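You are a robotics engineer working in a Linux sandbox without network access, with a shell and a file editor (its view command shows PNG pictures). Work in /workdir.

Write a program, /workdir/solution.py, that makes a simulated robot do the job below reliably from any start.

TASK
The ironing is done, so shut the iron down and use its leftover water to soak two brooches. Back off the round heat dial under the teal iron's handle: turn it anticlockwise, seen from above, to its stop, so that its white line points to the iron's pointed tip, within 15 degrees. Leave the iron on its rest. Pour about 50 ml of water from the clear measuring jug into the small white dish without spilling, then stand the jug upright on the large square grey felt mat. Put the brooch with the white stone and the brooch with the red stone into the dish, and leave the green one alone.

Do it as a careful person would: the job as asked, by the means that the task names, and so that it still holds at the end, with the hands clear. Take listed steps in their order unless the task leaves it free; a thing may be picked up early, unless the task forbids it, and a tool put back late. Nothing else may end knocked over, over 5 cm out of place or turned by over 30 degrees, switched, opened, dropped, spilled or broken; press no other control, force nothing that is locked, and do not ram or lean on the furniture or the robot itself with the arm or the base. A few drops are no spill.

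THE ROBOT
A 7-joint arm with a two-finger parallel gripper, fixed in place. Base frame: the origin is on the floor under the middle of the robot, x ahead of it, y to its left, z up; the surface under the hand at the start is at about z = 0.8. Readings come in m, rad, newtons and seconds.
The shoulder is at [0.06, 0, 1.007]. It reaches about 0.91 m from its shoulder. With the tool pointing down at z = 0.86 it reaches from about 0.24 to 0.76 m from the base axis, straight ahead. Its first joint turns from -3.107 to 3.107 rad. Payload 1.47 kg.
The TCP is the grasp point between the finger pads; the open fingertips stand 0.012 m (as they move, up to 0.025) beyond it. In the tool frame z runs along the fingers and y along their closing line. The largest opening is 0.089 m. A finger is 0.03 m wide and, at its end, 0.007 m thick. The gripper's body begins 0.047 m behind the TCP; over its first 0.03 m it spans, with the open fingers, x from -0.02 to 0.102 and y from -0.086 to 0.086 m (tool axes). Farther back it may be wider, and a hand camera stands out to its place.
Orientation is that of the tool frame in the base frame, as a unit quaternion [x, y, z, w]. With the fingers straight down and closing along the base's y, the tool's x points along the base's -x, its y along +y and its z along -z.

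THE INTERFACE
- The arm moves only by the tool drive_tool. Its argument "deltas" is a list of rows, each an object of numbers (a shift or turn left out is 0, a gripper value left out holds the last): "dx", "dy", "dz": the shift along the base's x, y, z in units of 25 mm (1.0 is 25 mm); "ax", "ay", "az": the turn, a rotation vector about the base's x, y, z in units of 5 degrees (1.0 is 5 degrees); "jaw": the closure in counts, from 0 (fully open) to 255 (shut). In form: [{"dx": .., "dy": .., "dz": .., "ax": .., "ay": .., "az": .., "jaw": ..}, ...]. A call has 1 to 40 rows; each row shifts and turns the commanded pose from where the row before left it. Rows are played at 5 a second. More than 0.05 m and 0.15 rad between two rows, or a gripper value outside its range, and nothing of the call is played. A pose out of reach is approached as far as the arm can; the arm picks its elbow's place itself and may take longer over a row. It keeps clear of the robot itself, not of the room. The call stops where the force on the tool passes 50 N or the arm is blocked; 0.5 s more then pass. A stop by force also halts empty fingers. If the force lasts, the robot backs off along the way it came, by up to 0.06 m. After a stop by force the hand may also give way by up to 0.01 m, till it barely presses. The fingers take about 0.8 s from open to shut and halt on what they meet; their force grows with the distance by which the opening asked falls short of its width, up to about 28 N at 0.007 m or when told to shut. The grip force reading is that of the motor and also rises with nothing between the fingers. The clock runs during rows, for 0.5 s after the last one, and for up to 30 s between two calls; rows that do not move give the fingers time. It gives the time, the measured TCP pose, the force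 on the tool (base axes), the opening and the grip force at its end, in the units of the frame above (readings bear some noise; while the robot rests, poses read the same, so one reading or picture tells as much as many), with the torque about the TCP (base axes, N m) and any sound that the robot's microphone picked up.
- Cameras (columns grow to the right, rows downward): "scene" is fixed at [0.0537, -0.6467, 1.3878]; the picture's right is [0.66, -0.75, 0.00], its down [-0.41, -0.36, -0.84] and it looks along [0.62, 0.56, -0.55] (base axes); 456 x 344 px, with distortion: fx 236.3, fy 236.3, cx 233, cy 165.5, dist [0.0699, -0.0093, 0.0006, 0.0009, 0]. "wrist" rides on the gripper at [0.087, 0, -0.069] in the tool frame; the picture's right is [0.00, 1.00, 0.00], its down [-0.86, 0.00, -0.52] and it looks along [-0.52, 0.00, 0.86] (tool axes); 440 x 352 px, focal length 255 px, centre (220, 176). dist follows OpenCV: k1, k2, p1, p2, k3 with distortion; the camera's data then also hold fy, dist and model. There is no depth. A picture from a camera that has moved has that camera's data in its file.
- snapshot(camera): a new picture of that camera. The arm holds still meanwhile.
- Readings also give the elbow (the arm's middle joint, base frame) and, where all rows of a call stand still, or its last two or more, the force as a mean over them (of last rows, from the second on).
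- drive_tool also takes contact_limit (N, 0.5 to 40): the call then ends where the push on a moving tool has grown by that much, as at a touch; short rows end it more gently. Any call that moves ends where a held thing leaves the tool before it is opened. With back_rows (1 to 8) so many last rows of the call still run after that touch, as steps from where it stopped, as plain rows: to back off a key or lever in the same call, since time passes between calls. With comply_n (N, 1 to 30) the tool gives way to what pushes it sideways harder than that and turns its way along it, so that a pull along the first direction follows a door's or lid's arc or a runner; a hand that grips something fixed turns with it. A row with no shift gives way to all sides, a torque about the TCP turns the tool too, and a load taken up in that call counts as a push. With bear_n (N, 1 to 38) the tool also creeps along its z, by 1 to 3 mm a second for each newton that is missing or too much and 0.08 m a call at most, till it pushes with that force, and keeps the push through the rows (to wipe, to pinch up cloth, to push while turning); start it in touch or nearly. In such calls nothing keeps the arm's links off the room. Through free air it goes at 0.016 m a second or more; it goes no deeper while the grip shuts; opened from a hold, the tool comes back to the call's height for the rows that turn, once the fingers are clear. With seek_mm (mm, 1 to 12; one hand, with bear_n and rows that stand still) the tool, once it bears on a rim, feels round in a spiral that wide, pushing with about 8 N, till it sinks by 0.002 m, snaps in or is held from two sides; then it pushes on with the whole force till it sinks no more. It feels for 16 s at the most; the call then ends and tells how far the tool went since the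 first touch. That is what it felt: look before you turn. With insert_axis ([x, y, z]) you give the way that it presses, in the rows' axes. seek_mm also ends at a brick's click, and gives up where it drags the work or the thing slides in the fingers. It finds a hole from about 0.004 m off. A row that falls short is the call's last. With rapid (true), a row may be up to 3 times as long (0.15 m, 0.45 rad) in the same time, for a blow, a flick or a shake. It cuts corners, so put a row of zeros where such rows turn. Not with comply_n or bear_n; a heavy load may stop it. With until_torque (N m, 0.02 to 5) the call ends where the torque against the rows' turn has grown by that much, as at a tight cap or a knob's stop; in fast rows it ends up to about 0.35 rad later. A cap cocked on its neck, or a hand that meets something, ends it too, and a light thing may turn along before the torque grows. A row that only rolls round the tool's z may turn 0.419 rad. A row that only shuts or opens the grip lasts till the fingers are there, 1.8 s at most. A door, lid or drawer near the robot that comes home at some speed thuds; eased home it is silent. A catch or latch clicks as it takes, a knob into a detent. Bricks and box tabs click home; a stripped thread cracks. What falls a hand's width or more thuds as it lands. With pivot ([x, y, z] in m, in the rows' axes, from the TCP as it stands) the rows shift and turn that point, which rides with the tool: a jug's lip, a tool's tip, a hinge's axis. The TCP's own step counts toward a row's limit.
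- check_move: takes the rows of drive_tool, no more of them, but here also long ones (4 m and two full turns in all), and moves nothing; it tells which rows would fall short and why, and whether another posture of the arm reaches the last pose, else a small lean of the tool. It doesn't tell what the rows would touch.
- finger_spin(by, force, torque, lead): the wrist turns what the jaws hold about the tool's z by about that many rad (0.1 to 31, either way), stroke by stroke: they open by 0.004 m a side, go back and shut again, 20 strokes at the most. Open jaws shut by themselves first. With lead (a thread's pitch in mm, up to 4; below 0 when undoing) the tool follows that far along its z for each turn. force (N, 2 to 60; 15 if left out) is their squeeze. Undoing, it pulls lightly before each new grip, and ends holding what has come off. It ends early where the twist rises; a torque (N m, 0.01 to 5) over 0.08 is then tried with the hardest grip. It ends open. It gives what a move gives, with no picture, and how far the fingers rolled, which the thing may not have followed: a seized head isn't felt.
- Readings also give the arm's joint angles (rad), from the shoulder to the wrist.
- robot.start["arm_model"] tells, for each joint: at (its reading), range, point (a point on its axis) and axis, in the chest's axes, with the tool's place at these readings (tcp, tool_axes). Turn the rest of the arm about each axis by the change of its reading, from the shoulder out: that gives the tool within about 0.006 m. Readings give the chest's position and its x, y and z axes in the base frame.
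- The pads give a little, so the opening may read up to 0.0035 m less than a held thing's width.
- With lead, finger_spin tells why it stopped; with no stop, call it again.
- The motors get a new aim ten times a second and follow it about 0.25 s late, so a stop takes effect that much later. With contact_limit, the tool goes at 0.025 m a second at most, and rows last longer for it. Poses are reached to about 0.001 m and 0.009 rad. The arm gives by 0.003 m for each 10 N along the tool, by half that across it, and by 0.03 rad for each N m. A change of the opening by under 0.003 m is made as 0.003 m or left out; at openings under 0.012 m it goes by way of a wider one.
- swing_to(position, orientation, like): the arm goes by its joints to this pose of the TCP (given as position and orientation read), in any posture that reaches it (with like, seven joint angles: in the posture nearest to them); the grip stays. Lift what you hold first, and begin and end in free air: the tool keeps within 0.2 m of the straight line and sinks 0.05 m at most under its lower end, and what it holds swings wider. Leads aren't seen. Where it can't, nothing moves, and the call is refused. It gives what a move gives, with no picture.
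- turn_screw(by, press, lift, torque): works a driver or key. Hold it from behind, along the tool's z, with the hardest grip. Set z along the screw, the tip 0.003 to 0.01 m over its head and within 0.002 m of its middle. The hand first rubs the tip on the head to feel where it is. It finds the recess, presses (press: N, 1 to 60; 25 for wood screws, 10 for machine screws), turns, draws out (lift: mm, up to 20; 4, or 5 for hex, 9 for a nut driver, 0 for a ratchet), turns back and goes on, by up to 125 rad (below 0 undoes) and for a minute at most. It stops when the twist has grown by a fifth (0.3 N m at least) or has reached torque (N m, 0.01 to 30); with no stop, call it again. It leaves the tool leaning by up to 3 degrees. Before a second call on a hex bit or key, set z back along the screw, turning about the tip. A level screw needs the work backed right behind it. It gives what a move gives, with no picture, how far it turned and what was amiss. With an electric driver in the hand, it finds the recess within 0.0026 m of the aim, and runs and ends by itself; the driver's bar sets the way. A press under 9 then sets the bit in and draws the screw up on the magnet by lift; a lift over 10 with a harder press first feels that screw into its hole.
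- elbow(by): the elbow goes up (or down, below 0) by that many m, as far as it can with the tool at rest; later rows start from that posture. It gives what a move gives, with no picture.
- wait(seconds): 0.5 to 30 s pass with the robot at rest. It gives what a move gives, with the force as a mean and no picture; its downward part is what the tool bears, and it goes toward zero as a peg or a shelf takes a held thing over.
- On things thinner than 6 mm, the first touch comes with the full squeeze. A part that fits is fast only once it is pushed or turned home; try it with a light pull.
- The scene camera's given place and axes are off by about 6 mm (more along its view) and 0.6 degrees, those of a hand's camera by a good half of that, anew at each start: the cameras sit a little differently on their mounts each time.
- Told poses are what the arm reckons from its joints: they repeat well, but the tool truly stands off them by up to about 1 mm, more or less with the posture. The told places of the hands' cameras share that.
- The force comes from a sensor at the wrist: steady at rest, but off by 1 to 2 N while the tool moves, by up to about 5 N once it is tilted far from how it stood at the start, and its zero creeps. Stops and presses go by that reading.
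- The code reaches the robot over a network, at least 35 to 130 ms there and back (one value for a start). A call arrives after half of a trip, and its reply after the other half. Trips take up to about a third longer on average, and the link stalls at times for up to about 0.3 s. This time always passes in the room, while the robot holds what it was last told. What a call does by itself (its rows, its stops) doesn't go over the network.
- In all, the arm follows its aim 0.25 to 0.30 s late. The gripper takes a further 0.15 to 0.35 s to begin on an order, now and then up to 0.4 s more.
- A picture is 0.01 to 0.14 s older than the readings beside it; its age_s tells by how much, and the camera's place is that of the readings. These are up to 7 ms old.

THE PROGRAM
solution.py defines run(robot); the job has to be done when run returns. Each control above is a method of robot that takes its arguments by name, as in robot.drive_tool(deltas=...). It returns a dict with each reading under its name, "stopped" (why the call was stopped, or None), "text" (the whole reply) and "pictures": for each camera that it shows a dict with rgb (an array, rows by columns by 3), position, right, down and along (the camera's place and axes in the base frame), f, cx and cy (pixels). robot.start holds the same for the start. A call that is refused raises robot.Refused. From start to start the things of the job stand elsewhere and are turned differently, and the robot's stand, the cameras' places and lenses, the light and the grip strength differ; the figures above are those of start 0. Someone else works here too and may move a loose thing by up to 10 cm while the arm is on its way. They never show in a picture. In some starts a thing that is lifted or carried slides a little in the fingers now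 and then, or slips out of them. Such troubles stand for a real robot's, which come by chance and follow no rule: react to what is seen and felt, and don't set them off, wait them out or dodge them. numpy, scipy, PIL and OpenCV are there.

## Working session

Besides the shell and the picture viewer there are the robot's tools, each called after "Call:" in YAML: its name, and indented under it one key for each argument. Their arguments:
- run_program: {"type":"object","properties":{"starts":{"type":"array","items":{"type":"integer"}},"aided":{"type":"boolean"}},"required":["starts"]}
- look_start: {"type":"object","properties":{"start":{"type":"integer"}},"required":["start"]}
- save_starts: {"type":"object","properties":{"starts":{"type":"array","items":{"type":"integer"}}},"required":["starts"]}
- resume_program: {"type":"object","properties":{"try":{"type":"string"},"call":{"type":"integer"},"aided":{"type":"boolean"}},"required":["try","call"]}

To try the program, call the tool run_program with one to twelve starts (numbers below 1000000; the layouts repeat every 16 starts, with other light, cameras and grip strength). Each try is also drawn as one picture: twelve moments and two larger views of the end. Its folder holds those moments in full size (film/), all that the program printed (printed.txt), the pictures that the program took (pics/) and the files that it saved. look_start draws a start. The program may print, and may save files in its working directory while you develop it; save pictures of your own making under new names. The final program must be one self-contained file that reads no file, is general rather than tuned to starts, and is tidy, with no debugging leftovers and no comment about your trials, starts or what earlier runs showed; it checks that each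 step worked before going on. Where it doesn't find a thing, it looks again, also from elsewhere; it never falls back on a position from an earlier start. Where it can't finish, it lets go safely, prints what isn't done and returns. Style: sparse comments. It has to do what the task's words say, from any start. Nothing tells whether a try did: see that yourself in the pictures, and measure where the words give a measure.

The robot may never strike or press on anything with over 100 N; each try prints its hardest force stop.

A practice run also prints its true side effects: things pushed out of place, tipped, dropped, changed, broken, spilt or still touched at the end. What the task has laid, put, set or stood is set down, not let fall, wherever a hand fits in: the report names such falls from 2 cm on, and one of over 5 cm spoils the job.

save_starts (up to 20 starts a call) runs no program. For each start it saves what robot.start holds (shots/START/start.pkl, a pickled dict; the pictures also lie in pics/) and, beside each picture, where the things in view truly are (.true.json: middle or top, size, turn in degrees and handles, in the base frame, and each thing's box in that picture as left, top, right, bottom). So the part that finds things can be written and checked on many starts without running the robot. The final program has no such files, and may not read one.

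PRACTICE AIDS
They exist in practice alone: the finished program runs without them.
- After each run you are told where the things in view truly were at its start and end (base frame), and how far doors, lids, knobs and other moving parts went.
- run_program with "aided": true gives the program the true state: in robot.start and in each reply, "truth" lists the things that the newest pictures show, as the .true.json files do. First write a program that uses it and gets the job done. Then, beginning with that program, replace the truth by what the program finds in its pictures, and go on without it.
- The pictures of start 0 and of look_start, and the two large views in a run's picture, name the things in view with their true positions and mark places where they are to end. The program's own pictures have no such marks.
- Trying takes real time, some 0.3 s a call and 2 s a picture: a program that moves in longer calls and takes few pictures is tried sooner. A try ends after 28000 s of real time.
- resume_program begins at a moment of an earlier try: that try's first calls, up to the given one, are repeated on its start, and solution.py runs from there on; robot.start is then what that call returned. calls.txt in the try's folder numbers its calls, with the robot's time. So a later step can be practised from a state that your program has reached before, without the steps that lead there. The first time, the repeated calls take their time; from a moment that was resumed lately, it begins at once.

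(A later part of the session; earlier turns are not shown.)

```bash
cd /workdir; cat src/d_things.py
```

```text
# ---------------------------------------------------------------- finding the things

DISH_RADIUS, DISH_TOP = 0.055, TABLE + 0.024
DISH_FLAT, DISH_FLOOR, DISH_SLOPE = 0.0297, TABLE + 0.0064, 0.77
BROOCH_RADIUS = 0.016
DIAL_RADIUS, DIAL_TOP, IRON_DECK = 0.02, TABLE + 0.089, TABLE + 0.081
ORIGIN = np.zeros(3)


def on_table(places):
    return (places[..., 0] > 0.2) & (norm(places - at_height(SHOULDER, TABLE)) < 0.9)


def around(centre, radius):
    return lambda places: on_table(places) & (norm((places - centre)[..., :2]) < radius)


def ring_colours(picture, centre, radii):
    points = circles(centre, np.asarray(radii), 36)[..., 0, :].reshape(-1, 3)
    return picture.colours(points)[picture.seen(points)]


def find_dish(picture, region=on_table):
    """The middle of the dish's rim and how well it fits, or None."""
    found = []
    for place in picture.search(circles(ORIGIN, DISH_RADIUS, 32), DISH_TOP, 3, region, blur=2.0):
        place, fit = picture.settle(circles(ORIGIN, DISH_RADIUS), place, blur=1.2)
        inside, outside = ring_colours(picture, place, [0.05, 0.052]), ring_colours(picture, place, [0.06, 0.064])
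        if fit > 1.2 and len(inside) > 36 and len(outside) > 18:
            colour = np.median(inside, 0)
            if colour.mean() > 1.1 * np.median(outside) and np.ptp(colour) < 0.3 * colour.max():
                found.append((place, fit))
    return max(found, key=lambda f: f[1], default=None)


def stone_colour(picture, place, against):
    """The colour of a brooch's stone, judged against something grey or white; or None."""
    stone = ring_colours(picture, place + 0.005 * UP, [0.002, 0.004, 0.005])
    if len(stone) < 90 or len(against) < 10:
        return None
    tint = np.log((np.median(stone, 0) + 8) / (np.median(against, 0) + 8))
    if tint[0] - tint[1] > 0.3 and tint[2] > tint[1] - 0.15:
        return "red"
    if tint[1] - tint[0] > 0.25:
        return "green"
    return "white" if tint.min() > -0.25 and np.ptp(tint) < 0.25 else None


def gilt_discs(picture, on_mat):
    """Brooches as they show from afar against the grey mat."""
    outline = circles(ORIGIN, BROOCH_RADIUS, 40)
    for place in picture.search(outline[::2], MAT_TOP + 0.003, 2, on_mat, 8, blur=1.8, channel="gold"):
        place, fit = picture.settle(outline, place, blur=1.2, channel="gold")
        sectors = picture.contrast(place + outline, 1.2, channel="gold").reshape(8, -1).mean(1)
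        felt = ring_colours(picture, place, [0.022, 0.026])
        if fit > 1.25 and np.sort(sectors)[1] > 0.3 * fit and len(felt) > 30:
            grey = np.median(felt, 0) + 8
            if np.ptp(grey) < 0.3 * grey.max():
                yield stone_colour(picture, place, 1.35 * felt), at_height(place, MAT_TOP), fit


def pearl_rings(picture, ground):
    """Brooches as they show from near by, on any ground and under water: by their ten pearls."""
    points, rgb, seen = picture.plan(picture.ground(picture.centre, ground + 0.005), 0.2, 0.0008)
    span = 0.0008 * np.arange(-20, 21)
    offsets = span[:, None] + 1j * span
    ring = np.exp(-np.square((np.abs(offsets) - 0.012) / 0.001))
    ring /= ring.sum()
    wave, blue = ring * np.exp(10j * np.angle(offsets)), np.log(rgb[..., 2] + 15.0)
    cosine, sine, mean, square, in_view = (cv2.filter2D(image, -1, kernel) for image, kernel in (
        (blue, wave.real.copy()), (blue, wave.imag.copy()), (blue, ring), (blue ** 2, ring), (1.0 * seen, ring)))
    fit = np.hypot(cosine, sine) / np.sqrt(square - mean ** 2 + 0.0025) * (in_view > 0.8) * on_table(points)
    for peak in zip(*np.nonzero((fit > 0.38) & (fit == ndimage.maximum_filter(fit, 21)))):
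        place, pearls = at_height(points[peak], ground), ring_colours(picture, points[peak], [0.0115, 0.0125])
        yield stone_colour(picture, place, pearls[np.argsort(-pearls[:, 2])[:15]]), place, 3 + fit[peak]


def find_brooches(picture, on_mat, ground=MAT_TOP):
    """The brooches in view, best first, as (stone's colour or None, place on the ground, fit)."""
    found = sorted([*pearl_rings(picture, ground), *gilt_discs(picture, on_mat)], key=lambda f: (f[0] is None, -f[2]))
    return [f for i, f in enumerate(found) if all(norm(f[1] - better[1]) > 0.02 for better in found[:i])]


def teal_mask(picture):
    rgb = smooth(picture.rgb, 1.0) + 8
    rgb /= np.median(rgb / rgb.mean(2, keepdims=True), (0, 1))
    red, green, blue = np.log(rgb).transpose(2, 0, 1)
    return (np.minimum(green, blue) - red > 0.14) & (np.abs(green - blue) < 0.2) & (picture.free > 0)


def find_iron(picture):
    """The place of the iron's tip, the heading from its heel to its tip and how central it is, or None."""
    teal = cv2.morphologyEx(teal_mask(picture).astype(np.uint8), cv2.MORPH_OPEN, np.ones((2, 2)))
    labels, count = ndimage.label(cv2.morphologyEx(teal, cv2.MORPH_CLOSE, np.ones((21, 21))))
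    if not count:
        return None
    body = (labels == 1 + np.bincount(labels.ravel())[1:].argmax()) & (teal > 0)
    hull = cv2.convexHull(np.argwhere(body)[:, ::-1].astype(np.int32))
    uv = np.argwhere(cv2.fillConvexPoly(np.zeros_like(teal), hull, 1))[:, ::-1].astype(float)
    points = picture.ground(uv, TABLE + 0.035)
    middle = points.mean(0)
    axis = np.linalg.svd(points - middle, full_matrices=False)[2][0]
    along = (points - middle) @ axis
    if np.mean(along ** 3) < 0:
        axis, along = -axis, -along
    if not 0.25 < np.ptp(along) < 0.35:
        return None
    tip = picture.ground(uv[along > along.max() - 0.006].mean(0), TABLE + 0.018)
    return tip, bearing(axis), picture.f / (picture.f + norm(uv.mean(0) - picture.centre))


def find_dial(picture, near):
    """The middle of the dial's top and the heading of its white line (None if unseen), or None."""
    outline = circles(ORIGIN, DIAL_RADIUS, 48)
    facing = outline.mean(1) @ (picture.position - near) > 0
    outline = np.where(facing[:, None, None], outline + (IRON_DECK - DIAL_TOP) * UP, outline * 0.97)
    places = picture.search(outline, DIAL_TOP, 3, around(near, 0.13), blur=2.0, channel="teal")
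    fits = [picture.settle(outline, place, blur=1.2, channel="teal") for place in places]
    place, fit = max(fits, key=lambda f: f[1], default=(None, 0))
    if fit < 1.3:
        return None
    headings = np.arange(0.0, 360.0)
    red = picture.colours(place + 0.002 * UP + np.linspace(0.009, 0.016, 8)[:, None, None] * heading(headings))[..., 0]
    line_like = ndimage.gaussian_filter1d(np.percentile(red, 30, axis=0), 2, mode="wrap")
    clear = line_like.max() > 1.5 * np.median(line_like) + 8
    return place, headings[line_like.argmax()] if clear else None


def find_mat(picture):
    """The middle of the mat's top, its heading and the fit, or None."""
    side = strokes(np.linspace([MAT_HALF, -MAT_HALF, 0], [MAT_HALF, MAT_HALF, 0], 41))
    square = np.vstack([side @ rot_z(a).T for a in (0, 90, 180, 270)])

    def score(x, blur):
        return picture.contrast(placed(square, x, MAT_TOP), blur).mean(1)

    grey = smooth(picture.rgb.mean(2), 1.5)
    rough = smooth(np.hypot(*np.gradient(grey)) / (grey + 10), 2.5)
    plain = (rough < np.percentile(rough, 45)) & (grey > np.median(grey)) & (picture.free > 0)
    labels, count = ndimage.label(plain)
    if not count:
        return None
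    uv = np.argwhere(labels == 1 + np.bincount(labels.ravel())[1:].argmax()).mean(0)[::-1]
    guess = np.r_[picture.ground(uv, MAT_TOP)[:2], 0]
    fits = []
    for yaw in (-30, 0, 30):
        x = climb(lambda x: score(x, 5.0), guess + [0, 0, yaw], [0.08, 0.08, 10], 10, 500)[0]
        fits.append(climb(lambda x: score(x, 1.5), x, [0.006, 0.006, 1], 8))
    x, fit = max(fits, key=lambda f: f[1])
    return (at_height(x, MAT_TOP), x[2], fit) if fit > 0.85 else None


JUG_HEIGHT, JUG_FLOOR, JUG_RADIUS, JUG_GRAMS = 0.146, 0.006, 0.0589, 180
LIP, SPILL_RADIUS = np.array([0.0707, 0.0, JUG_HEIGHT]), 0.066


def rim_radius(degrees):
    return JUG_RADIUS + (LIP[0] - JUG_RADIUS) * np.exp(-np.square(wrap(degrees) / 16.8))


def jug_outline():
    """The rim and the top of the handle in the jug's frame: x to the spout, z up from its foot."""
    angles = np.r_[-40:40:2.0, 40:321:4.0]
    rim = strokes(rim_radius(angles)[:, None] * heading(angles) + JUG_HEIGHT * UP)
    bars = [strokes(np.linspace([-0.062, y, 0.138], [-0.086, y, 0.138], 7)) for y in (-0.008, 0.008)]
    return np.vstack([rim] + bars)


def placed(outline, x, z):
    """Copies of an outline for a stack of (x, y, heading)."""
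    turns = turn(np.radians(x[:, 2:3]) * UP)
    return outline @ np.swapaxes(turns, 1, 2)[:, None] + np.c_[x[:, :2], 0 * x[:, 0] + z][:, None, None]


def find_jug(picture, region=on_table, z=TABLE):
    """The middle of the standing jug's foot, the heading of its spout and the fit, or None."""
    outline, fits = jug_outline(), []

    def score(x):
        return picture.contrast(placed(outline, x, z), 1.0, "ridge").mean(1)

    for place in picture.search(circles(ORIGIN, JUG_RADIUS, 48), z + JUG_HEIGHT, 1, region, blur=1.2, kind="ridge"):
        place = picture.settle(circles(ORIGIN, JUG_RADIUS), place, blur=1.0, kind="ridge")[0]
        turns = np.array([[*place[:2], a] for a in range(0, 360, 2)])
        fits.append(climb(score, turns[score(turns).argmax()], [0.001, 0.001, 2], 8, 64))
    x, fit = max(fits, key=lambda f: f[1], default=(None, 0))
    return (at_height(x, z), x[2], fit) if fit > 0.5 else None


def same_jug(a, b):
    return norm(a[0] - b[0]) < 0.007 and abs(wrap(a[1] - b[1])) < 9


def sure_jug_finder():
    """A finder that believes a faint sighting of the jug only once a second picture agrees with it."""
    earlier = []

    def finder(picture):
        found = find_jug(picture)
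        if found is None or found[2] > 1.0 or any(same_jug(found, other) for other in earlier):
            return found
        earlier.append(found)
        return None
    return finder


def inner_radius(height):
    return 0.0485 + 0.068 * (height - JUG_FLOOR)


def on_wall(angles, heights):
    angles, heights = (grid.ravel() for grid in np.meshgrid(angles, heights))
    return (inner_radius(heights) + 0.003)[:, None] * heading(angles) + heights[:, None] * UP


def scale_marks():
    """The jug's red ticks and figures from 375 ml up, as points in its frame with weights."""
    parts = []
    for count, z in enumerate((0.0548, 0.0694, 0.0835, 0.097, 0.1102, 0.1229), 3):
        parts.append(on_wall(np.arange(69.5, 80 if count % 2 else 88), [z]))
        if count % 2 == 0:
            parts.append(on_wall(np.arange(89.5, 113 if count == 8 else 103, 1.5), [z - 0.0013, z + 0.0013]))
    return np.vstack(parts), np.ones(sum(map(len, parts)))


def learn_marks(picture, jug):
    """The pattern that the scale makes in this picture, as points in the jug's frame with weights."""
    points = on_wall(np.arange(63, 119, 0.25), np.arange(0.015, 0.132, 0.00025))
    uv = picture.project(jug[0] + points @ jug[1].T)
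    single = np.unique(np.round(uv) @ [1, 4096], return_index=True)[1]
    weights = sample(picture.redness(0.9), uv[single])
    strong = np.argsort(-np.maximum(weights, -0.8 * weights))[:1200]
    return points[single[strong]], weights[strong]


# How far the jug may be off its expected pose: roll, sag and twist at the pinch and spin about
# its axis in degrees; shift outwards and upwards in millimetres.
STANDING = np.array([0.03, 0.03, 3.0, 3.0, 3.0, 0.5])
JUST_TAKEN = np.array([3.0, 1.0, 2.0, 3.0, 1.5, 5.0])
HELD = np.array([1.5, 0.25, 0.25, 1.5, 0.25, 4.0])


def fit_marks(picture, marks, jug, pinched, play, blur):
    """The pose near the expected one at which the jug's marks fit the picture best, and the fit."""
    (points, weights), frame = marks, rot_z(bearing(pinched))
    layers = {b: picture.redness(b) for b in (2.0, blur)}

    def changes(x):
        tilts = turn(np.radians(x[:, :3]) @ frame.T)
        shifts = 1e-3 * (x[:, 4:5] * frame[:, 0] + x[:, 5:6] * UP)
        return pinched - tilts @ pinched + shifts, tilts @ turn(np.radians(x[:, 3:4]) * UP)

    def pixels(x, chosen):
        shifts, turns = changes(x)
        return picture.project(jug[0] + (points[chosen] @ np.swapaxes(turns, 1, 2) + shifts[:, None]) @ jug[1].T)

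    def score(x, chosen, b):
        fit = sample(layers[b], pixels(x, chosen)) @ weights[chosen] / np.abs(weights[chosen]).sum()
        return fit - 0.003 * np.square(x / play).sum(1)

    few = np.flatnonzero(weights > 0)[:600:1 + len(weights) // 500]
    trials = np.vstack([np.zeros(6), np.random.default_rng(1).standard_t(3, (4000, 6)) * play])
    x = max((climb(lambda x: score(x, few, 2.0), trial, np.minimum(play, 1.5), 8, 100)
             for trial in trials[np.argsort(-score(trials, few, 2.0))[:4]]), key=lambda f: f[1])[0]
    in_view = sample(smooth(picture.free, 2), pixels(x[None], slice(None))[0]) > 0.97
    if in_view.mean() < 0.3:
        return jug, 0.0
    x, fit = max((climb(lambda x: score(x, in_view, blur), start, np.minimum(play, 0.7), 24, 80)
                  for start in (x, np.zeros(6))), key=lambda f: f[1])
    before, after = pixels(np.array([0 * x, x]), in_view)
    if norm(after - before).mean() < 1.0:
        x = x / 2  # a change of under a pixel is partly grain
    return compose(jug, tuple(part[0] for part in changes(x[None]))), fit


def jug_water(pictures, jug):
    """Millilitres in the upright jug, from the height of the water's tinted edge."""
    levels = np.arange(0.015, 0.12, 0.0002)
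    rings = circles(jug[0] + levels[:, None] * jug[1][:, 2], inner_radius(levels) + 0.0005, 120)
    level = levels[sum(p.contrast(rings, 1.2, channel="teal").mean(1) for p in pictures).argmax()]
    a, b = inner_radius(JUG_FLOOR), inner_radius(level)
    return 1e6 * np.pi * (level - JUG_FLOOR) * (a * a + a * b + b * b) / 3


def tilt_that_keeps(volume):
    """The tilt at which the jug holds just so many millilitres."""
    tilts, z = np.arange(89.0, 5.0, -0.5), np.arange(JUG_FLOOR, JUG_HEIGHT, 0.001) + 0.0005
    r = inner_radius(z)
    dry = np.clip((SPILL_RADIUS - (JUG_HEIGHT - z) / np.tan(np.radians(tilts))[:, None]) / r, -1, 1)
    held = 1e3 * np.sum(r * r * (np.arccos(dry) - dry * np.sqrt(1 - dry * dry)), 1)
    return float(np.interp(volume, held, tilts))


def dish_depth(radius):
    return DISH_SLOPE * np.maximum(radius - DISH_FLAT, 0)


def dish_water(picture, dish):
    """Millilitres in the dish, from the size of the water's tinted disc."""
    radii = np.arange(0.02, 0.0525, 0.0001)
    rings = circles(at_height(dish, DISH_FLOOR) + dish_depth(radii)[:, None] * UP, radii, 120)
    seen = picture.seen(rings[:, :, 0])
    fit = picture.contrast(rings, 1.0, channel="teal").sum(1) / np.maximum(seen.sum(1), 30)
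    r = radii[fit.argmax()]
    if fit.max() < 0.9:
        return 0.0
    return 1e6 * np.pi * dish_depth(r) * (r * r + r * DISH_FLAT + DISH_FLAT ** 2) / 3


def find_bottle(picture):
    """The foot of the blue spray bottle and its size in pixels, or None."""
    red, green, blue = np.log(smooth(picture.rgb, 1.0) + 8).transpose(2, 0, 1)
    labels, count = ndimage.label((blue - np.maximum(red, green) > 0.35) & (picture.free > 0))
    sizes = np.bincount(labels.ravel())[1:]
    if not count or sizes.max() < 60:
        return None
    points = picture.ground(np.argwhere(labels == 1 + sizes.argmax())[:, ::-1].astype(float), TABLE)
    outwards = (points - picture.position) * [1, 1, 0]
    nearest = norm(outwards).argmin()
    return points[nearest] + 0.025 * outwards[nearest] / norm(outwards[nearest]), sizes.max()
```

```bash
cd /workdir; sed -n 1,400p src/e_job.py
```

```text
# ---------------------------------------------------------------- poses for the work

WANTED_ML, ENOUGH_ML = 50.0, 44.5
WALL_GRIP = 0.006
OVERLAP_TO_POUR, OVERLAP_TO_CARRY = 0.025, 0.019
CENTRE = np.array([0.42, 0.05, TABLE])
SURVEY = [camera_pose([x, y, TABLE], distance, 0, pitch) for x, y, distance, pitch in (
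    (0.29, 0.1, 0.5, -26), (0.56, -0.12, 0.48, 0), (0.54, 0.31, 0.48, 0), (0.42, 0.36, 0.45, -12),
    (0.66, 0.36, 0.44, 10), (0.3, -0.2, 0.45, -22), (0.72, -0.05, 0.42, 8), (0.48, 0.08, 0.42, -10))]

JUG_WALL = np.vstack([on_wall(np.arange(0, 360, 20.0), [0, 0.035, 0.07, 0.11, JUG_HEIGHT]), LIP])
JUG_HANDLE = np.array([(-x, y, z) for x in (0.06, 0.101) for y in (-0.01, 0.01) for z in (0.03, 0.085, 0.139)])
JUG_POINTS = np.vstack([JUG_WALL, JUG_HANDLE])
BROOCH_POINTS = BROOCH_RADIUS * heading(np.arange(0, 360, 60.0))


def views_of(place, distance):
    """Several tool poses from which to look at a place."""
    out = bearing(place - SHOULDER)
    return [camera_pose(place, distance * far, out + yaw, pitch) for far, yaw, pitch in (
        (1, 0, -15), (1, 45, 0), (1, -20, 10), (1.15, 50, 20), (1.2, -45, 0), (1.3, 0, -28), (1.3, 20, 25))]


def fingers_at(point, yaw, lean, opening):
    """Tool pose that has the lowest edge of the fingertips at the point."""
    axes = tool_axes(yaw, lean)
    return point - axes @ [-0.015 * np.clip(lean / 12, -1, 1), 0, fingertip(opening)], axes


def pinch(angle, lean, side):
    """Tool pose, in the jug's frame, for a pinch of its wall so many degrees round from the spout."""
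    depth = 0.024 - 0.03 * abs(np.sin(np.radians(lean)))
    axes = rot_z(angle) @ rot_y(3.0) @ rot_x(lean) @ np.array([[0, side, 0], [side, 0, 0], [0, 0, -1.0]])
    return heading(angle) * (JUG_RADIUS - 0.055 * depth) + (JUG_HEIGHT - depth) * UP, axes


def pouring(dish, spout, tilt):
    """Pose of the tilted jug with its lip low over the dish and its foot clear of the table."""
    t = np.radians(tilt)
    height = np.interp(tilt, [0, 15, 32], [0.042, 0.044, 0.024]) + JUG_HEIGHT * np.cos(t) - 0.019 * np.sin(t)
    axes = rot_z(spout) @ rot_y(tilt)
    return at_height(dish, TABLE + height) - axes @ LIP, axes


def yaw_of(pose):
    return bearing(pose[1][:, 0])


def tilt_of(pose):
    return np.degrees(np.arctan2(-pose[1][2, 0], pose[1][2, 2]))


def alike(a, b):
    return norm(a[0] - b[0]) < 0.009 and norm(turn_between(a[1], b[1])) < np.radians(9)


def in_tool(points, hold):
    return (points - hold[0]) @ hold[1]


# ---------------------------------------------------------------- the job

class Job:
    """Holds what is known of the room and does the steps."""

    def __init__(self, robot):
        self.arm = Arm(robot)
        self.room = self.arm.room
        self.dish = self.mat = self.iron = self.jug = self.marks = self.wall = None
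        self.brooches, self.soaking, self.taken_side = {}, 0, None
        self.water, self.tipped = None, False  # millilitres in the jug before the first pour
        self.trim = -1.3  # degrees added to the reckoned tilt; the first pour falls short on purpose
        self.hold = self.load = None  # the tool's pose in the held thing's frame, and that thing's shape

    # ------------------------------------------------------------ looking

    def pictures(self, poses):
        for pose in poses:
            if self.arm.travel(pose):
                yield self.arm.look()

    def look_for(self, finder, poses, name):
        for picture in self.pictures(poses):
            found = finder(picture)
            if found is not None:
                return found
        raise Unfinished(f"could not find the {name}")

    def on_mat(self, places):
        return np.abs((places - self.mat[0]) @ rot_z(self.mat[1]))[..., :2].max(-1) < MAT_HALF + 0.006

    def support(self, place):
        """The place, put down on the mat or the table."""
        return at_height(place, MAT_TOP if self.on_mat(place) else TABLE)

    def note_dish(self, place):
        self.dish = place
        self.room["dish"] = post(place, DISH_RADIUS, DISH_TOP)

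    def note_brooch(self, colour, place):
        self.brooches[colour] = place = self.support(place)
        self.room["brooch " + colour] = post(place, BROOCH_RADIUS, place[2] + 0.01)

    def note_iron(self, tip, nose):
        self.iron = tip, nose
        for name, start, end, width, top in (
                ("rest", -0.016, 0.285, 0.07, 0.006), ("nose", -0.005, 0.06, 0.035, 0.075),
                ("body", 0.06, 0.278, 0.058, 0.085), ("handle", 0.068, 0.25, 0.018, 0.16)):
            middle = at_height(tip, TABLE) - (start + end) / 2 * heading(nose)
            self.room["iron " + name] = box(middle, [(end - start) / 2, width, top], nose)

    def note_jug(self, foot, spout):
        foot = self.support(foot)
        self.jug = foot, rot_z(spout)
        self.room["jug body"] = post(foot + 0.005 * heading(spout), 0.066, foot[2] + JUG_HEIGHT)
        self.room["jug handle"] = box(foot - 0.08 * heading(spout), [0.021, 0.01, 0.139], spout)
        self.note_wall(max(self.wall, (foot + JUG_POINTS @ self.jug[1].T)[:, 1].max()))

    def note_wall(self, y):
        """The space beyond the farthest thing on the table's left counts as wall."""
        self.wall = y
        self.room["wall"] = side_wall(y + 0.025)

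    def survey(self):
        arm, best = self.arm, {}
        self.note_wall(max(0.48, arm.pose[0][1] + 0.06))
        self.room["unknown"] = box([0.85, 0.2, TABLE], [0.45, 0.6, 0.225])
        if arm.opening < FULL_OPENING - 0.002:
            arm.grip(FULL_OPENING)
        views = self.pictures(SURVEY)
        taken = list(itertools.islice(views, 3))
        mount, fit = calibrate(taken or [arm.look()])
        if fit > 0.8:
            arm.mount = mount

        def find(names, finder):
            """Keep the best sighting of each thing, taking further pictures while one is missing."""
            for i in itertools.count():
                if i == len(taken) and not names <= best.keys():
                    taken.extend(itertools.islice(views, 1))
                if i == len(taken):
                    return
                for name, found in finder(Picture(taken[i].data, arm.mount)):
                    if name and found and (name not in best or found[-1] > best[name][-1]):
                        best[name] = found

        finders = dict(dish=find_dish, mat=find_mat, iron=find_iron, jug=sure_jug_finder(), bottle=find_bottle)
        find({"dish", "mat", "iron", "jug"}, lambda picture: [(name, f(picture)) for name, f in finders.items()])
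        if "mat" in best:
            self.mat = best["mat"][:2]
            find({"white", "red", "green"}, lambda picture: [(f[0], f[1:]) for f in find_brooches(picture, self.on_mat)])
        missing = {"dish", "mat", "iron", "jug", "white", "red"} - best.keys()
        if missing:
            raise Unfinished("could not find: " + ", ".join(sorted(missing)))
        del self.room["unknown"]
        self.room["mat"] = box(at_height(self.mat[0], TABLE), [MAT_HALF, MAT_HALF, MAT_TOP - TABLE], self.mat[1])
        if "bottle" in best:
            self.room["bottle"] = post(best["bottle"][0], 0.06, TABLE + 0.23)
        self.note_wall(0.45)
        self.note_dish(best["dish"][0])
        self.note_iron(*best["iron"][:2])
        self.note_jug(*best["jug"][:2])
        for colour in best.keys() & {"red", "white", "green"}:
            self.note_brooch(colour, best[colour][0])

    # ------------------------------------------------------------ the dial

    def see_dial(self):
        """The dial's place, its line's heading and the heading from which the hand gets at it."""
        for _ in range(3):
            tip, nose = self.iron
            middle = at_height(tip - 0.12 * heading(nose), TABLE + 0.05)
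            above = [camera_pose(middle, 0.4, nose + 180, 0)] + SURVEY[2:]
            self.note_iron(*self.look_for(find_iron, above, "iron")[:2])
            tip, nose = self.iron
            guess = at_height(tip - 0.149 * heading(nose), DIAL_TOP)
            side = min(nose - 90, nose + 90, key=lambda a: abs(wrap(a - bearing(guess - SHOULDER))))
            for picture in self.pictures(camera_pose(guess, d, side + a, p)
                                         for d, a, p in ((0.21, 0, 50), (0.23, -15, 46), (0.28, 5, 48))):
                found = find_dial(picture, guess)
                if found is not None and norm(found[0] - guess) < 0.025:
                    return found[0], found[1], side
                if found is not None:
                    break
        raise Unfinished("could not find the dial")

    def turn_dial(self):
        arm, unseen_stops = self.arm, 0
        for _ in range(5):
            dial, mark, side = self.see_dial()
            near = fingers_at(at_height(dial, IRON_DECK + 0.012) - 0.06 * heading(side), side, 82, 0.04)
            outside = shifted(near, 0.03 * UP - 0.02 * heading(side))
            if not arm.travel(outside):
                raise Unfinished("the dial is out of reach")
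            arm.move(near, jaw=100)
            found = find_dial(arm.look(), dial)
            if found is None or norm(found[0] - dial) > 0.008:
                arm.move(outside)
                continue
            mark = mark if found[1] is None else found[1]
            to_go = None if mark is None else (self.iron[1] - mark + 20) % 360 - 20
            stopped = self.wind_dial((dial + found[0]) / 2, side, to_go)
            arm.move(shifted(arm.aim, -0.035 * heading(side)), 0.01)
            arm.move(outside)
            found = find_dial(arm.look(), dial)
            if found is None or found[1] is None:
                unseen_stops += stopped
            elif abs(wrap(found[1] - self.iron[1])) < (9 if stopped else 4):
                return
            if unseen_stops == 3:
                return
        raise Unfinished("the dial is not at its stop")

    def wind_dial(self, dial, side, to_go):
        """Reach in under the handle and turn the dial stroke by stroke. Returns whether it met the stop."""
        arm = self.arm

        def pose(yaw, z, depth=0.006):
            return fingers_at(at_height(dial, z) + depth * heading(yaw), yaw, 82, 0.04)

        # The gap under the handle is narrow, so its floor is found by touch.
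        if arm.feel(pose(side, IRON_DECK + 0.006, -0.021), 0.005) \
                or not arm.feel(pose(side, IRON_DECK - 0.006, -0.021), 0.0007, 3):
            return False
        z = (arm.pose[0] + arm.pose[1] @ [-0.015, 0, fingertip(arm.opening)])[2] + 0.0025
        arm.move(pose(side, z, -0.021))
        if arm.feel(pose(side, z), 0.004, 5):
            return False
        # The torque reading drifts as the hand turns; only a short stroke can feel for the stop finely.
        strokes_to_make = [(14, 0.15)] * (25 if to_go is None else 2)
        if to_go is not None and to_go > 8:
            count = int(np.ceil((to_go - 4) / 36))
            strokes_to_make[:0] = [((to_go - 4) / count, 0.45)] * count
        stopped = False
        for sweep, torque in strokes_to_make:
            angles = side + sweep * np.linspace(-0.6, 0.4, int(sweep / 2) + 2)
            arm.move(pose(angles[0], z), angle=3.5)
            gripped = arm.grip(0.0365) > 0.038
            stopped = gripped and arm.follow([pose(a, z) for a in angles[1:]], until_torque=torque) is not None
            arm.grip(0.054)
            if stopped or not gripped:
                break
        arm.move(pose(side, z), angle=3.5)
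        return stopped

    # ------------------------------------------------------------ carrying

    def held_pose(self, measured=False):
        return compose(self.arm.pose if measured else self.arm.aim, inverse(self.hold))

    def in_hand(self, poses):
        return [compose(pose, self.hold) for pose in poses]

    def way_to(self, goal, margin):
        """Poses that take the held thing upright to the goal, low and clear of all else; or None."""
        arm, start, load = self.arm, self.held_pose(), in_tool(self.load, self.hold)
        spin, out = wrap(yaw_of(goal) - yaw_of(start)), bearing(start[0] - SHOULDER)
        askew = turn_between(np.eye(3), rot_z(-yaw_of(start)) @ start[1])
        hubs = [[SHOULDER + r * heading(out + a)] for a in (10, 20, 0, -15) for r in (0.4, 0.5)]
        detours = [[]] + hubs + [[CENTRE]] + [hub + [CENTRE] for hub in hubs]
        at_start = arm.clearance(arm.joints[None], load=load)[0] - 0.01
        for level, vias, total in itertools.product((0.04, 0.065, 0.11, 0.17), detours,
                                                    (spin, spin - np.copysign(360, spin))):
            if abs(total) > 320:
                continue
            z = max(TABLE + level, min(start[0][2], goal[0][2]))
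            places = np.array([start[0], *(at_height(via, z) for via in vias), goal[0]])
            places[:, 2] = np.maximum(places[:, 2], z)
            legs = norm(np.diff(places, axis=0)) + 1e-3
            turning = np.r_[0, legs[1:]] if vias else legs
            turning = total * turning / turning.sum()
            rows = np.r_[0, np.cumsum(np.maximum(legs / 0.018, np.abs(turning) / 4))]
            stops = np.c_[places, yaw_of(start) + np.r_[0, np.cumsum(turning)]]
            s = rows[-1] * (1 - np.cos(np.linspace(0, np.pi, int(1.4 * rows[-1]) + 3))) / 2
            across = [(x[:3], rot_z(x[3]) @ turn(askew * (1 - done))) for x, done in
                      zip(np.stack([np.interp(s, rows, part) for part in stops.T], 1), s / s[-1])]
            way = line(start, across[0], 0.012, 4) + across[1:] + line(across[-1], goal, 0.012, 4)
            poses = self.in_hand(way)
            checked = poses[::2] + poses[-1:]
            gaps, trails = arm.rehearse([checked], arm.joints, load=load)
            needed = np.minimum(margin, [at_start + 0.1 * norm(place - arm.aim[0]) for place, _ in checked])
            if gaps[0] > -1 and all(arm.clearance(trails[0], load=load) >= needed) and arm.accepts(poses):
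                return way
        return None

    def carry(self, way):
        stopped = self.arm.follow(self.in_hand(way))
        if stopped:
            self.arm.rest()
        if self.arm.opening < (0.0015 if self.load is JUG_POINTS else 0.02):
            raise Slipped("a thing slipped out of the fingers")
        if stopped:
            raise Unfinished(f"the arm was stopped: {stopped}")

    def carry_to_one_of(self, goals):
        for margin, tried in zip((0.012, 0.004), itertools.tee(itertools.islice(goals, 12))):
            for goal in tried:
                way = self.way_to(goal, margin)
                if way is not None:
                    self.carry(way)
                    return True
        return False

    def release(self, opening):
        """Open the fingers and draw them back. Returns where the held thing was."""
        pose, self.hold = self.held_pose(True), None
        self.arm.grip(opening)
        self.arm.move(backed(self.arm.aim, 0.075), 0.012)
        return pose

    def face_dish(self, goals, look):
        """Carry the held thing to one of goals(), with the dish in view, wherever that now is."""
        last = self.dish
        guesses = [last + 0.09 * heading(a) for a in range(0, 360, 60)]
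        for _ in range(12):
            picture = look() if self.carry_to_one_of(goals()) else None
            if picture is None and self.dish is last:
                raise Awkward("could not get to the dish")
            found = picture and find_dish(picture, around(last, 0.16))
            if found:
                last, shift = found[0], norm(found[0] - self.dish)
                self.note_dish(last)
                if shift < 0.01:
                    return picture
            elif guesses:
                self.note_dish(guesses.pop())
            else:
                break
        self.note_dish(last)
        raise Unfinished("could not find the dish")

    # ------------------------------------------------------------ taking and standing the jug

    def see_jug(self):
        """Find the standing jug from two sides. Returns the millilitres in it."""
        for _ in range(4):
            guess, pictures, finds = self.jug[0], [], []
            for picture in self.pictures(views_of(guess + 0.11 * UP, 0.26)[1:]):
                found = find_jug(picture, around(guess, 0.14), guess[2])
                if found is not None:
                    pictures.append(picture)
                    finds.append(found)
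                    agreeing = [i for i, other in enumerate(finds) if same_jug(found, other)]
                    if len(agreeing) > 1:
                        self.note_jug(*max((finds[i] for i in agreeing), key=lambda f: f[2])[:2])
                        return jug_water([pictures[i] for i in agreeing], self.jug)
                    if norm(found[0] - guess) > 0.03 and found[2] > 1.0:
                        break
            best = max(finds, key=lambda f: f[2], default=None)
            if best is None or best[2] < 0.75:
                best = self.look_for(sure_jug_finder(), SURVEY[2:] + SURVEY[:2], "jug")
            self.note_jug(*best[:2])
        raise Unfinished("could not find the jug")

    def jug_stands(self, picture, hold):
        """Whether its scale or its rim shows the jug where it is thought to stand."""
        pose, fit = fit_marks(picture, scale_marks(), self.jug, hold[0], STANDING, 1.5)
        if fit > 0.65 and alike(pose, self.jug):
            return True
        found = find_jug(picture, around(self.jug[0], 0.03), self.jug[0][2])
        return found is not None and alike((found[0], rot_z(found[1])), self.jug)

    def sight_places(self, hold):
        """Places below the held jug, in its frame, at which a dish is in full view; nearest to the lip first."""
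        view = self.arm.imagine(hold, WALL_GRIP)
        view.hide(JUG_WALL)
        view.hide(JUG_HANDLE)
        span = np.arange(-0.24, 0.25, 0.02)
        places = np.array(list(itertools.product(span, span, (-0.018, -0.04, -0.07, -0.11))))
        places = places[view.seen(circles(places, np.full(len(places), DISH_RADIUS + 0.006), 24)[:, :, 0]).all(1)]
        return places[np.argsort(norm((places - [LIP[0], 0, 0]) * [1, 1, 1.5]))]

    def pour_places(self, hold):
        """Poses of the upright jug, best first, that show the dish and from which it can be poured into."""
        arm, spouts = self.arm, np.arange(0.0, 360.0, 10.0)
        body = dict(opening=WALL_GRIP, load=in_tool(JUG_POINTS, hold), ignore=("jug", "dish"))
        tilts = np.linspace(0, tilt_that_keeps(self.water - WANTED_ML) + 3, 12)
        gaps, trails = arm.rehearse([[compose(pouring(self.dish, s, t), hold) for t in tilts] for s in spouts], **body)
        good = gaps > 0.008
        ease = ndimage.gaussian_filter1d(good * np.minimum(gaps, 0.02), 2.5, mode="wrap")
        ease *= np.interp(self.dish[0] - LIP[0] * heading(spouts)[:, 0], [0.2, 0.27], [0.7, 1])
        order = [i for i in np.argsort(-ease) if good[i]]
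        sights = self.sight_places(hold)
        for places, i in itertools.product((sights[sights[:, 2] > -0.02][:40:2], sights[:60:3]), order):
            foot, axes = pouring(self.dish, spouts[i], 0)
            looks = self.dish - places @ axes.T
            looks = looks[looks[:, 0] > 0.24]
            paths = [[compose((point, axes), hold) for point in np.linspace(foot, look, 7)] for look in looks]
            if paths and (clear := arm.rehearse(paths, trails[i, 0], **body)[0] > 0.012).any():
                yield looks[clear.argmax()], axes

    def pinches(self):
        """Holds on the jug that are in reach and let it be poured, each with the posture to start from."""
        options = [(sign * angle, lean, -sign * facing) for angle in (150, 140, 130, 120, 105, 90, 75)
                   for sign in (1, -1) for lean in (0, 10, -10, 20, -20, 30, -30, 40, -40) for facing in (1, -1)]
        options.sort(key=lambda o: abs(abs(o[0]) - 140) / 30 + abs(o[1]) / 20 + 0.9 * (o[0] * o[2] > 0)
                     + 0.2 * (o[0] < 0))
        holds = [pinch(*option) for option in options]
```

```bash
cd /workdir; sed -n 400,760p src/e_job.py
```

```text
        holds = [pinch(*option) for option in options]
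        grasps = [compose(self.jug, hold) for hold in holds]
        paths = [[backed(g, 0.08), backed(g, 0.04), g, shifted(g, 0.03 * UP), shifted(g, 0.055 * UP)] for g in grasps]
        gaps, trails = self.arm.rehearse(paths, opening=0.03, ignore=("jug body",))
        for i in np.flatnonzero(gaps > 0.005):
            if next(self.pour_places(holds[i]), None) is not None:
                yield holds[i], trails[i, 0]

    def take_jug(self):
        arm, doubts = self.arm, 0
        for _ in range(8):
            level = self.see_jug()
            self.water = self.water if self.tipped else level
            arm.grip(0.03)
            choices = itertools.islice(self.pinches(), doubts // 2 * 3, None)
            hold = next((h for h, q in choices if arm.travel(backed(compose(self.jug, h), 0.08), q)), None)
            if hold is None:
                raise Unfinished("the jug is out of reach")
            if not self.jug_stands(arm.look(), hold):
                doubts += 1
                continue
            grasp = compose(self.jug, hold)
            arm.move(backed(grasp, 0.06))
            if arm.feel(grasp, 0.005, 4) or not self.jug_stands(picture := arm.look(), hold):
                doubts += 1
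            elif self.lift_jug(picture):
                return
            arm.move(backed(grasp, 0.08), 0.012)
        raise Unfinished("could not get hold of the jug")

    def lift_jug(self, picture):
        """Pinch the wall between the fingers and lift. Returns whether the jug came along."""
        arm, empty = self.arm, self.arm.rest()
        self.marks, self.load = learn_marks(picture, self.jug), JUG_POINTS
        self.hold = compose(inverse(self.jug), arm.pose)
        if 0.0015 < arm.grip(0) < 0.014:
            arm.follow(line(arm.aim, shifted(arm.aim, 0.025 * UP), 0.004))
            grams = (arm.rest() - empty) / 0.00981
            self.track_jug(JUST_TAKEN)
            if arm.opening > 0.0015 and grams > JUG_GRAMS and self.held_pose()[0][2] > self.jug[0][2] + 0.012:
                del self.room["jug body"], self.room["jug handle"]
                if self.tipped:
                    self.trim -= 0.3
                else:
                    self.water = np.median([self.water, jug_water([picture], self.jug), grams - JUG_GRAMS])
                return True
            arm.feel(shifted(arm.aim, -0.025 * UP), 0.002, 2)
        self.hold = None
        arm.grip(0.03)
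        return False

    def track_jug(self, play=HELD):
        """Look how the jug now sits in the fingers."""
        picture = self.arm.look()
        pose, fit = fit_marks(picture, self.marks, self.held_pose(True), self.hold[0], play, 0.9)
        if fit > 0.35:
            self.hold = compose(inverse(pose), self.arm.pose)
        return picture

    def look_past_jug(self):
        picture, (foot, axes) = self.track_jug(), self.held_pose()
        picture.hide(foot + JUG_WALL @ axes.T)
        picture.hide(foot + JUG_HANDLE @ axes.T)
        return picture

    def overlap(self):
        """How far the fingers still reach down the jug's wall."""
        return JUG_HEIGHT - backed(self.hold, -fingertip(WALL_GRIP))[0][2]

    def with_jug(self, step, overlap):
        """Do a step with the jug in hand, taking it anew when it has slid, slipped out or is held awkwardly."""
        awkward = False
        for _ in range(6):
            try:
                if self.hold is not None and (awkward or self.overlap() < overlap):
                    self.stand_jug(self.table_spots())
                if self.hold is None:
                    awkward = False
                    self.take_jug()
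                if step():
                    return
            except Awkward:
                awkward = True
            except Slipped:
                pose = self.release(self.arm.opening)
                self.note_jug(pose[0], yaw_of(pose))
        raise Unfinished("found no lasting hold on the jug")

    def mat_spots(self):
        span = np.arange(-0.15, 0.151, 0.03)
        spots = self.mat[0] + np.array([(x, y, 0) for x in span for y in span]) @ rot_z(self.mat[1]).T
        space = np.min([norm((spots - place)[:, :2]) + (0.13 if name == "green" else 0)
                        for name, place in dict(self.brooches, dish=self.dish).items()], 0)
        return spots[np.argsort(norm(spots - SHOULDER) - 3 * np.minimum(space, 0.3))]

    def table_spots(self):
        spots = CENTRE + np.array([(x, y, 0) for x in np.arange(-0.12, 0.16, 0.03) for y in np.arange(-0.2, 0.37, 0.03)])
        space = np.min([distance(spots) for name, distance in self.room.items() if name != "table"], 0)
        return spots[np.argsort(norm(spots - self.held_pose()[0]) + 9 * np.maximum(0.08 - space, 0))]

    def lower_jug(self):
        """Go down until the ground bears the jug. Returns the spot under it."""
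        arm, hanging = self.arm, self.arm.rest()
        self.track_jug()
        spot, axes = self.support(self.held_pose()[0]), rot_z(yaw_of(self.held_pose()))
        arm.feel(compose((spot + 0.01 * UP, axes), self.hold), 0.003, 3.5)
        for _ in range(4):
            if arm.opening > 0.0015 and not arm.feel(shifted(arm.aim, -0.02 * UP), 0.0008, 3.5):
                continue
            for _ in range(6):
                arm.move(shifted(arm.aim, -0.001 * UP))
                borne = hanging - arm.rest(0.7)
                if borne > 2.5:
                    break
            if borne > 1:
                return spot
        raise Unfinished("the jug did not come down on anything")

    def stand_jug(self, spots):
        """Set the jug down on one of the spots. Returns whether it is seen to stand there."""
        arm, spout = self.arm, yaw_of(self.held_pose())
        goals = [(spot + 0.028 * UP, rot_z(spout + a)) for spot in spots[:16]
                 for a in (0, 30, -30, 60, -60, 100, -100, 140, -140, 180)]
        paths = [self.in_hand([goal, shifted(goal, -0.035 * UP), shifted(goal, 0.06 * UP)]) for goal in goals]
        gaps = arm.rehearse(paths, load=in_tool(JUG_POINTS, self.hold), ignore=("mat", "table"))[0]
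        if not self.carry_to_one_of(itertools.compress(goals, gaps > 0.02)):
            raise Awkward("found no place to stand the jug")
        spot = self.lower_jug()
        hold, pose = self.hold, self.release(0.03)
        self.note_jug(pose[0], yaw_of(pose))
        if not self.jug_stands(arm.look(), hold):
            self.see_jug()
        return norm(self.jug[0] - spot) < 0.04

    def park_jug(self):
        self.with_jug(lambda: self.stand_jug(self.mat_spots()), OVERLAP_TO_CARRY)

    # ------------------------------------------------------------ pouring

    def tip(self, tilt):
        """Tilt the jug over the dish, let the water run and come back. Returns the tilt reached, or None."""
        arm, home = self.arm, self.held_pose()
        spout = yaw_of(home)

        def tilting(a, b):
            return [pouring(self.dish, spout, t) for t in a + (b - a) * (1 - np.cos(np.linspace(0, np.pi, 22))) / 2]

        forth = line(home, pouring(self.dish, spout, 0), 0.018) + tilting(0, tilt - 6)[1:]
        if not arm.accepts(self.in_hand(forth + [pouring(self.dish, spout, tilt + 1)])):
            return None
        self.tipped = True
        self.carry(forth)
        for _ in range(8):
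            self.track_jug()
            short = tilt - tilt_of(self.held_pose(True))
            if short < 0.25:
                break
            goal = pouring(self.dish, spout, tilt_of(self.held_pose()) + (short - 1.5 if short > 2.5 else 0.85 * short))
            self.carry(line(self.held_pose(), goal, 0.003, 1.0 if short > 2.5 else 0.25))
        for _ in range(2):
            if tilt_of(self.held_pose(True)) < tilt + 0.7:
                arm.rest(0.8)
                self.track_jug()
        reached, back = tilt_of(self.held_pose(True)), tilting(tilt_of(self.held_pose()), 0)
        self.carry(back[1:] + line(back[-1], (home[0], back[-1][1]), 0.018))
        return reached

    def read_poured(self, picture):
        """Millilitres in the dish; where none show even after a full tilt, what has left the jug."""
        seen = dish_water(picture, self.dish)
        if seen > 0 or self.trim < 0:
            return seen
        gone = self.water - jug_water([Picture(picture.data, self.arm.mount, self.arm.opening)], self.held_pose(True))
        return gone if gone > 40 else 0.0

    def fill_dish(self):
        """Pour in steps, measuring after each. Returns False if the jug needs a new grip."""
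        shunned = []

        def goals():
            return (pose for pose in self.pour_places(self.hold)
                    if all(abs(wrap(yaw_of(pose) - spout)) > 15 for spout in shunned))

        picture = self.face_dish(goals, self.look_past_jug)
        poured = self.read_poured(picture) if self.tipped else 0.0
        for _ in range(14):
            if poured > ENOUGH_ML or self.overlap() < OVERLAP_TO_POUR:
                return poured > ENOUGH_ML
            reached = self.tip(tilt_that_keeps(self.water - WANTED_ML) + self.trim)
            if reached is None:
                shunned.append(yaw_of(self.held_pose()))
                self.face_dish(goals, self.look_past_jug)
                continue
            picture = self.look_past_jug()
            found = find_dish(picture, around(self.dish, 0.16))
            if found is None or norm(found[0] - self.dish) > 0.008:
                picture = self.face_dish(goals, self.look_past_jug)
            else:
                self.note_dish(found[0])
            before, poured = poured, self.read_poured(picture)
            if poured > max(before + 3, 10):
                self.trim = reached - tilt_that_keeps(self.water - poured) - 0.27
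            else:
                self.trim += 0.3 if poured > 10 else 0.7
        raise Unfinished("the dish did not fill")

    def pour(self):
        self.with_jug(self.fill_dish, OVERLAP_TO_POUR)

    # ------------------------------------------------------------ the brooches

    def spot_brooch(self, picture, colour):
        """Note the brooch's place if the picture shows it outside the dish. Returns whether it does."""
        guess, others = self.brooches[colour], [p for c, p in self.brooches.items() if c != colour]
        found = [f for f in find_brooches(picture, self.on_mat, guess[2]) if norm((f[1] - self.dish)[:2]) > DISH_RADIUS]
        faceless = [place for stone, place, fit in found if stone is None and fit > 1.5
                    and norm(place - guess) < 0.06 and all(norm(place - other) > 0.03 for other in others)]
        places = [place for stone, place, _ in found if stone == colour] + faceless
        if places:
            self.note_brooch(colour, places[0])
        return bool(places)

    def seek_brooch(self, colour):
        views = views_of(self.brooches[colour], 0.25)[:4] + SURVEY
        return any(self.spot_brooch(picture, colour) for picture in self.pictures(views))

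    def reach_over(self, colour):
        """Bring the open fingers over the brooch. Returns the heading, lean and offset of the hand."""
        place = self.brooches[colour]
        yaws = np.r_[bearing(place - SHOULDER) + np.array([0, -30, 30, -60, 60, -90, 90, -130, 130]),
                     self.mat[1] + np.array([0, 90, -90])]
        stances = (0, 0), (0, 0.008), (0, -0.008), (6, -0.005), (12, -0.004), (24, -0.003)
        options = [(yaw, lean, off * heading(yaw)) for lean, off in stances for yaw in yaws]
        paths = [[shifted(fingers_at(place + off, yaw, lean, 0.046), z * UP) for z in (0.07, 0.03, 0.001)]
                 for yaw, lean, off in options]
        ground = ("table", "mat") if self.on_mat(place) else ("table",)
        gaps, trails = self.arm.rehearse(paths, opening=0.046, ignore=ground + ("brooch " + colour,))
        costs = [lean / 6 + np.interp(gap, [-0.003, 0.003, 0.008], [6, 1, 0]) for (_, lean, _), gap in zip(options, gaps)]
        for i in np.argsort(costs, kind="stable"):
            if gaps[i] > -0.003 and self.arm.travel(paths[i][0], trails[i, 0]):
                return options[i]
        raise Unfinished(f"the {colour} brooch is out of reach")

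    def take_brooch(self, colour):
        """Returns whether the brooch is in the fingers."""
        arm, guess = self.arm, self.brooches[colour]
        arm.grip(0.046)
        yaw, lean, off = self.reach_over(colour)
        in_view = self.spot_brooch(arm.look(), colour)
        if not in_view and not self.seek_brooch(colour):
            raise Unfinished(f"could not find the {colour} brooch")
        place = self.brooches[colour]
        if norm(place - guess) > 0.011:
            return False
        if not in_view:
            yaw, lean, off = self.reach_over(colour)
        down = fingers_at(place + off, yaw, lean, arm.opening)
        arm.move(shifted(down, 0.025 * UP))
        if not arm.feel(shifted(down, 0.004 * UP), 0.004, 3):
            arm.feel(shifted(down, -0.006 * UP), 0.0008, 3)
        level = place[2] + arm.pose[0][2] - down[0][2]
        if min(abs(level - TABLE), abs(level - MAT_TOP)) < 0.0035:
            # The fingertips sink as they close, and only the brooch's thin edge gives a firm hold.
            arm.move(shifted(arm.aim, (fingertip(0.03) - fingertip(arm.opening) + (0 if lean else 0.0008)) * UP))
            if 0.025 < arm.grip(0) < 0.036:
                self.hold, self.load = compose(inverse((at_height(place, level), rot_z(yaw))), arm.aim), BROOCH_POINTS
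                self.carry(line(self.held_pose(), (at_height(place, TABLE + 0.04), rot_z(yaw)), 0.006))
                del self.room["brooch " + colour]
                return True
            arm.grip(0.046)
        arm.move(shifted(down, 0.07 * UP))
        return False

    def lay_in_dish(self):
        arm, out = self.arm, bearing(self.dish - SHOULDER)
        taken = out if self.taken_side is None else self.taken_side

        def spot(axes):
            along = heading(bearing(axes[:, 0]))
            return at_height(self.dish, DISH_FLOOR + 0.007) - np.copysign(0.015, along @ heading(taken)) * along, axes

        def goals():
            poses = [(self.dish + 0.02 * UP, rot_z(out) @ rot_y(lean) @ rot_z(wrap(2 * (taken - out)) / 2 + a))
                     for lean in (0, 8, 16, 24) for a in (0, 30, -30, 60, -60, 90, -90)]
            paths = [self.in_hand([pose, spot(pose[1])]) for pose in poses]
            return itertools.compress(poses, arm.rehearse(paths, ignore=("dish", "table", "mat"))[0] > 0.005)

        self.face_dish(goals, arm.look)
        low = spot(self.held_pose()[1])
        self.carry(line(self.held_pose(), shifted(low, 0.025 * UP), 0.012))
        if arm.feel(compose(low, self.hold), 0.002, 2):
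            arm.move(shifted(arm.aim, 0.002 * UP))
        return self.release(max(arm.opening, 0.03) + 0.007)[0]

    def dish_shows(self, count):
        """Whether so many brooches are seen lying in the dish."""
        for picture in itertools.chain([self.arm.look()], itertools.islice(self.pictures(views_of(self.dish, 0.19)), 3)):
            found = find_dish(picture, around(self.dish, 0.16))
            if found is not None:
                self.note_dish(found[0])
                offsets = [(f[1] - self.dish)[:2] for f in pearl_rings(picture, DISH_FLOOR + 0.002)]
                inside = [offset for offset in offsets if norm(offset) < 0.04]
                if len(inside) >= count:
                    self.taken_side = bearing(inside[0])
                    return True
        return False

    def soak(self, colour):
        for _ in range(10):
            try:
                if not self.take_brooch(colour):
                    continue
                place = self.lay_in_dish()
            except Slipped:
                place = self.release(self.arm.opening)[0]
            self.note_brooch(colour, place)
            if norm((place - self.dish)[:2]) < 0.075 \
                    and (self.dish_shows(self.soaking + 1) or not self.seek_brooch(colour)):
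                self.soaking += 1
                del self.room["brooch " + colour]
                return
        raise Unfinished(f"could not put the {colour} brooch into the dish")

    # ------------------------------------------------------------ ending

    def retire(self):
        if not any(self.arm.travel(pose) for pose in SURVEY):
            raise Unfinished("found no way up for the hand")

    def let_go(self):
        arm = self.arm
        if self.hold is not None and self.load is JUG_POINTS:
            self.stand_jug(self.table_spots())
        elif self.hold is not None:
            arm.feel(shifted(arm.aim, -0.2 * UP), 0.003, 2)
            self.release(arm.opening + 0.01)
        else:
            arm.grip(arm.opening + 0.012)
            arm.feel(backed(arm.aim, 0.06), 0.005, 6)
        self.retire()


def run(robot):
    job = Job(robot)
    steps = [("look round", job.survey), ("turn the dial off", job.turn_dial), ("pour 50 ml", job.pour),
             ("stand the jug on the mat", job.park_jug), ("soak the white brooch", lambda: job.soak("white")),
             ("soak the red brooch", lambda: job.soak("red")), ("clear the hand", job.retire)]
    for i, (_, step) in enumerate(steps):
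        try:
            step()
        except (Unfinished, robot.Refused) as trouble:
            print(f"Stopped: {trouble}. Not done: " + "; ".join(name for name, _ in steps[i:]))
            try:
                job.let_go()
            except (Unfinished, robot.Refused) as further:
                print(f"The hand could not be cleared: {further}")
            return
```

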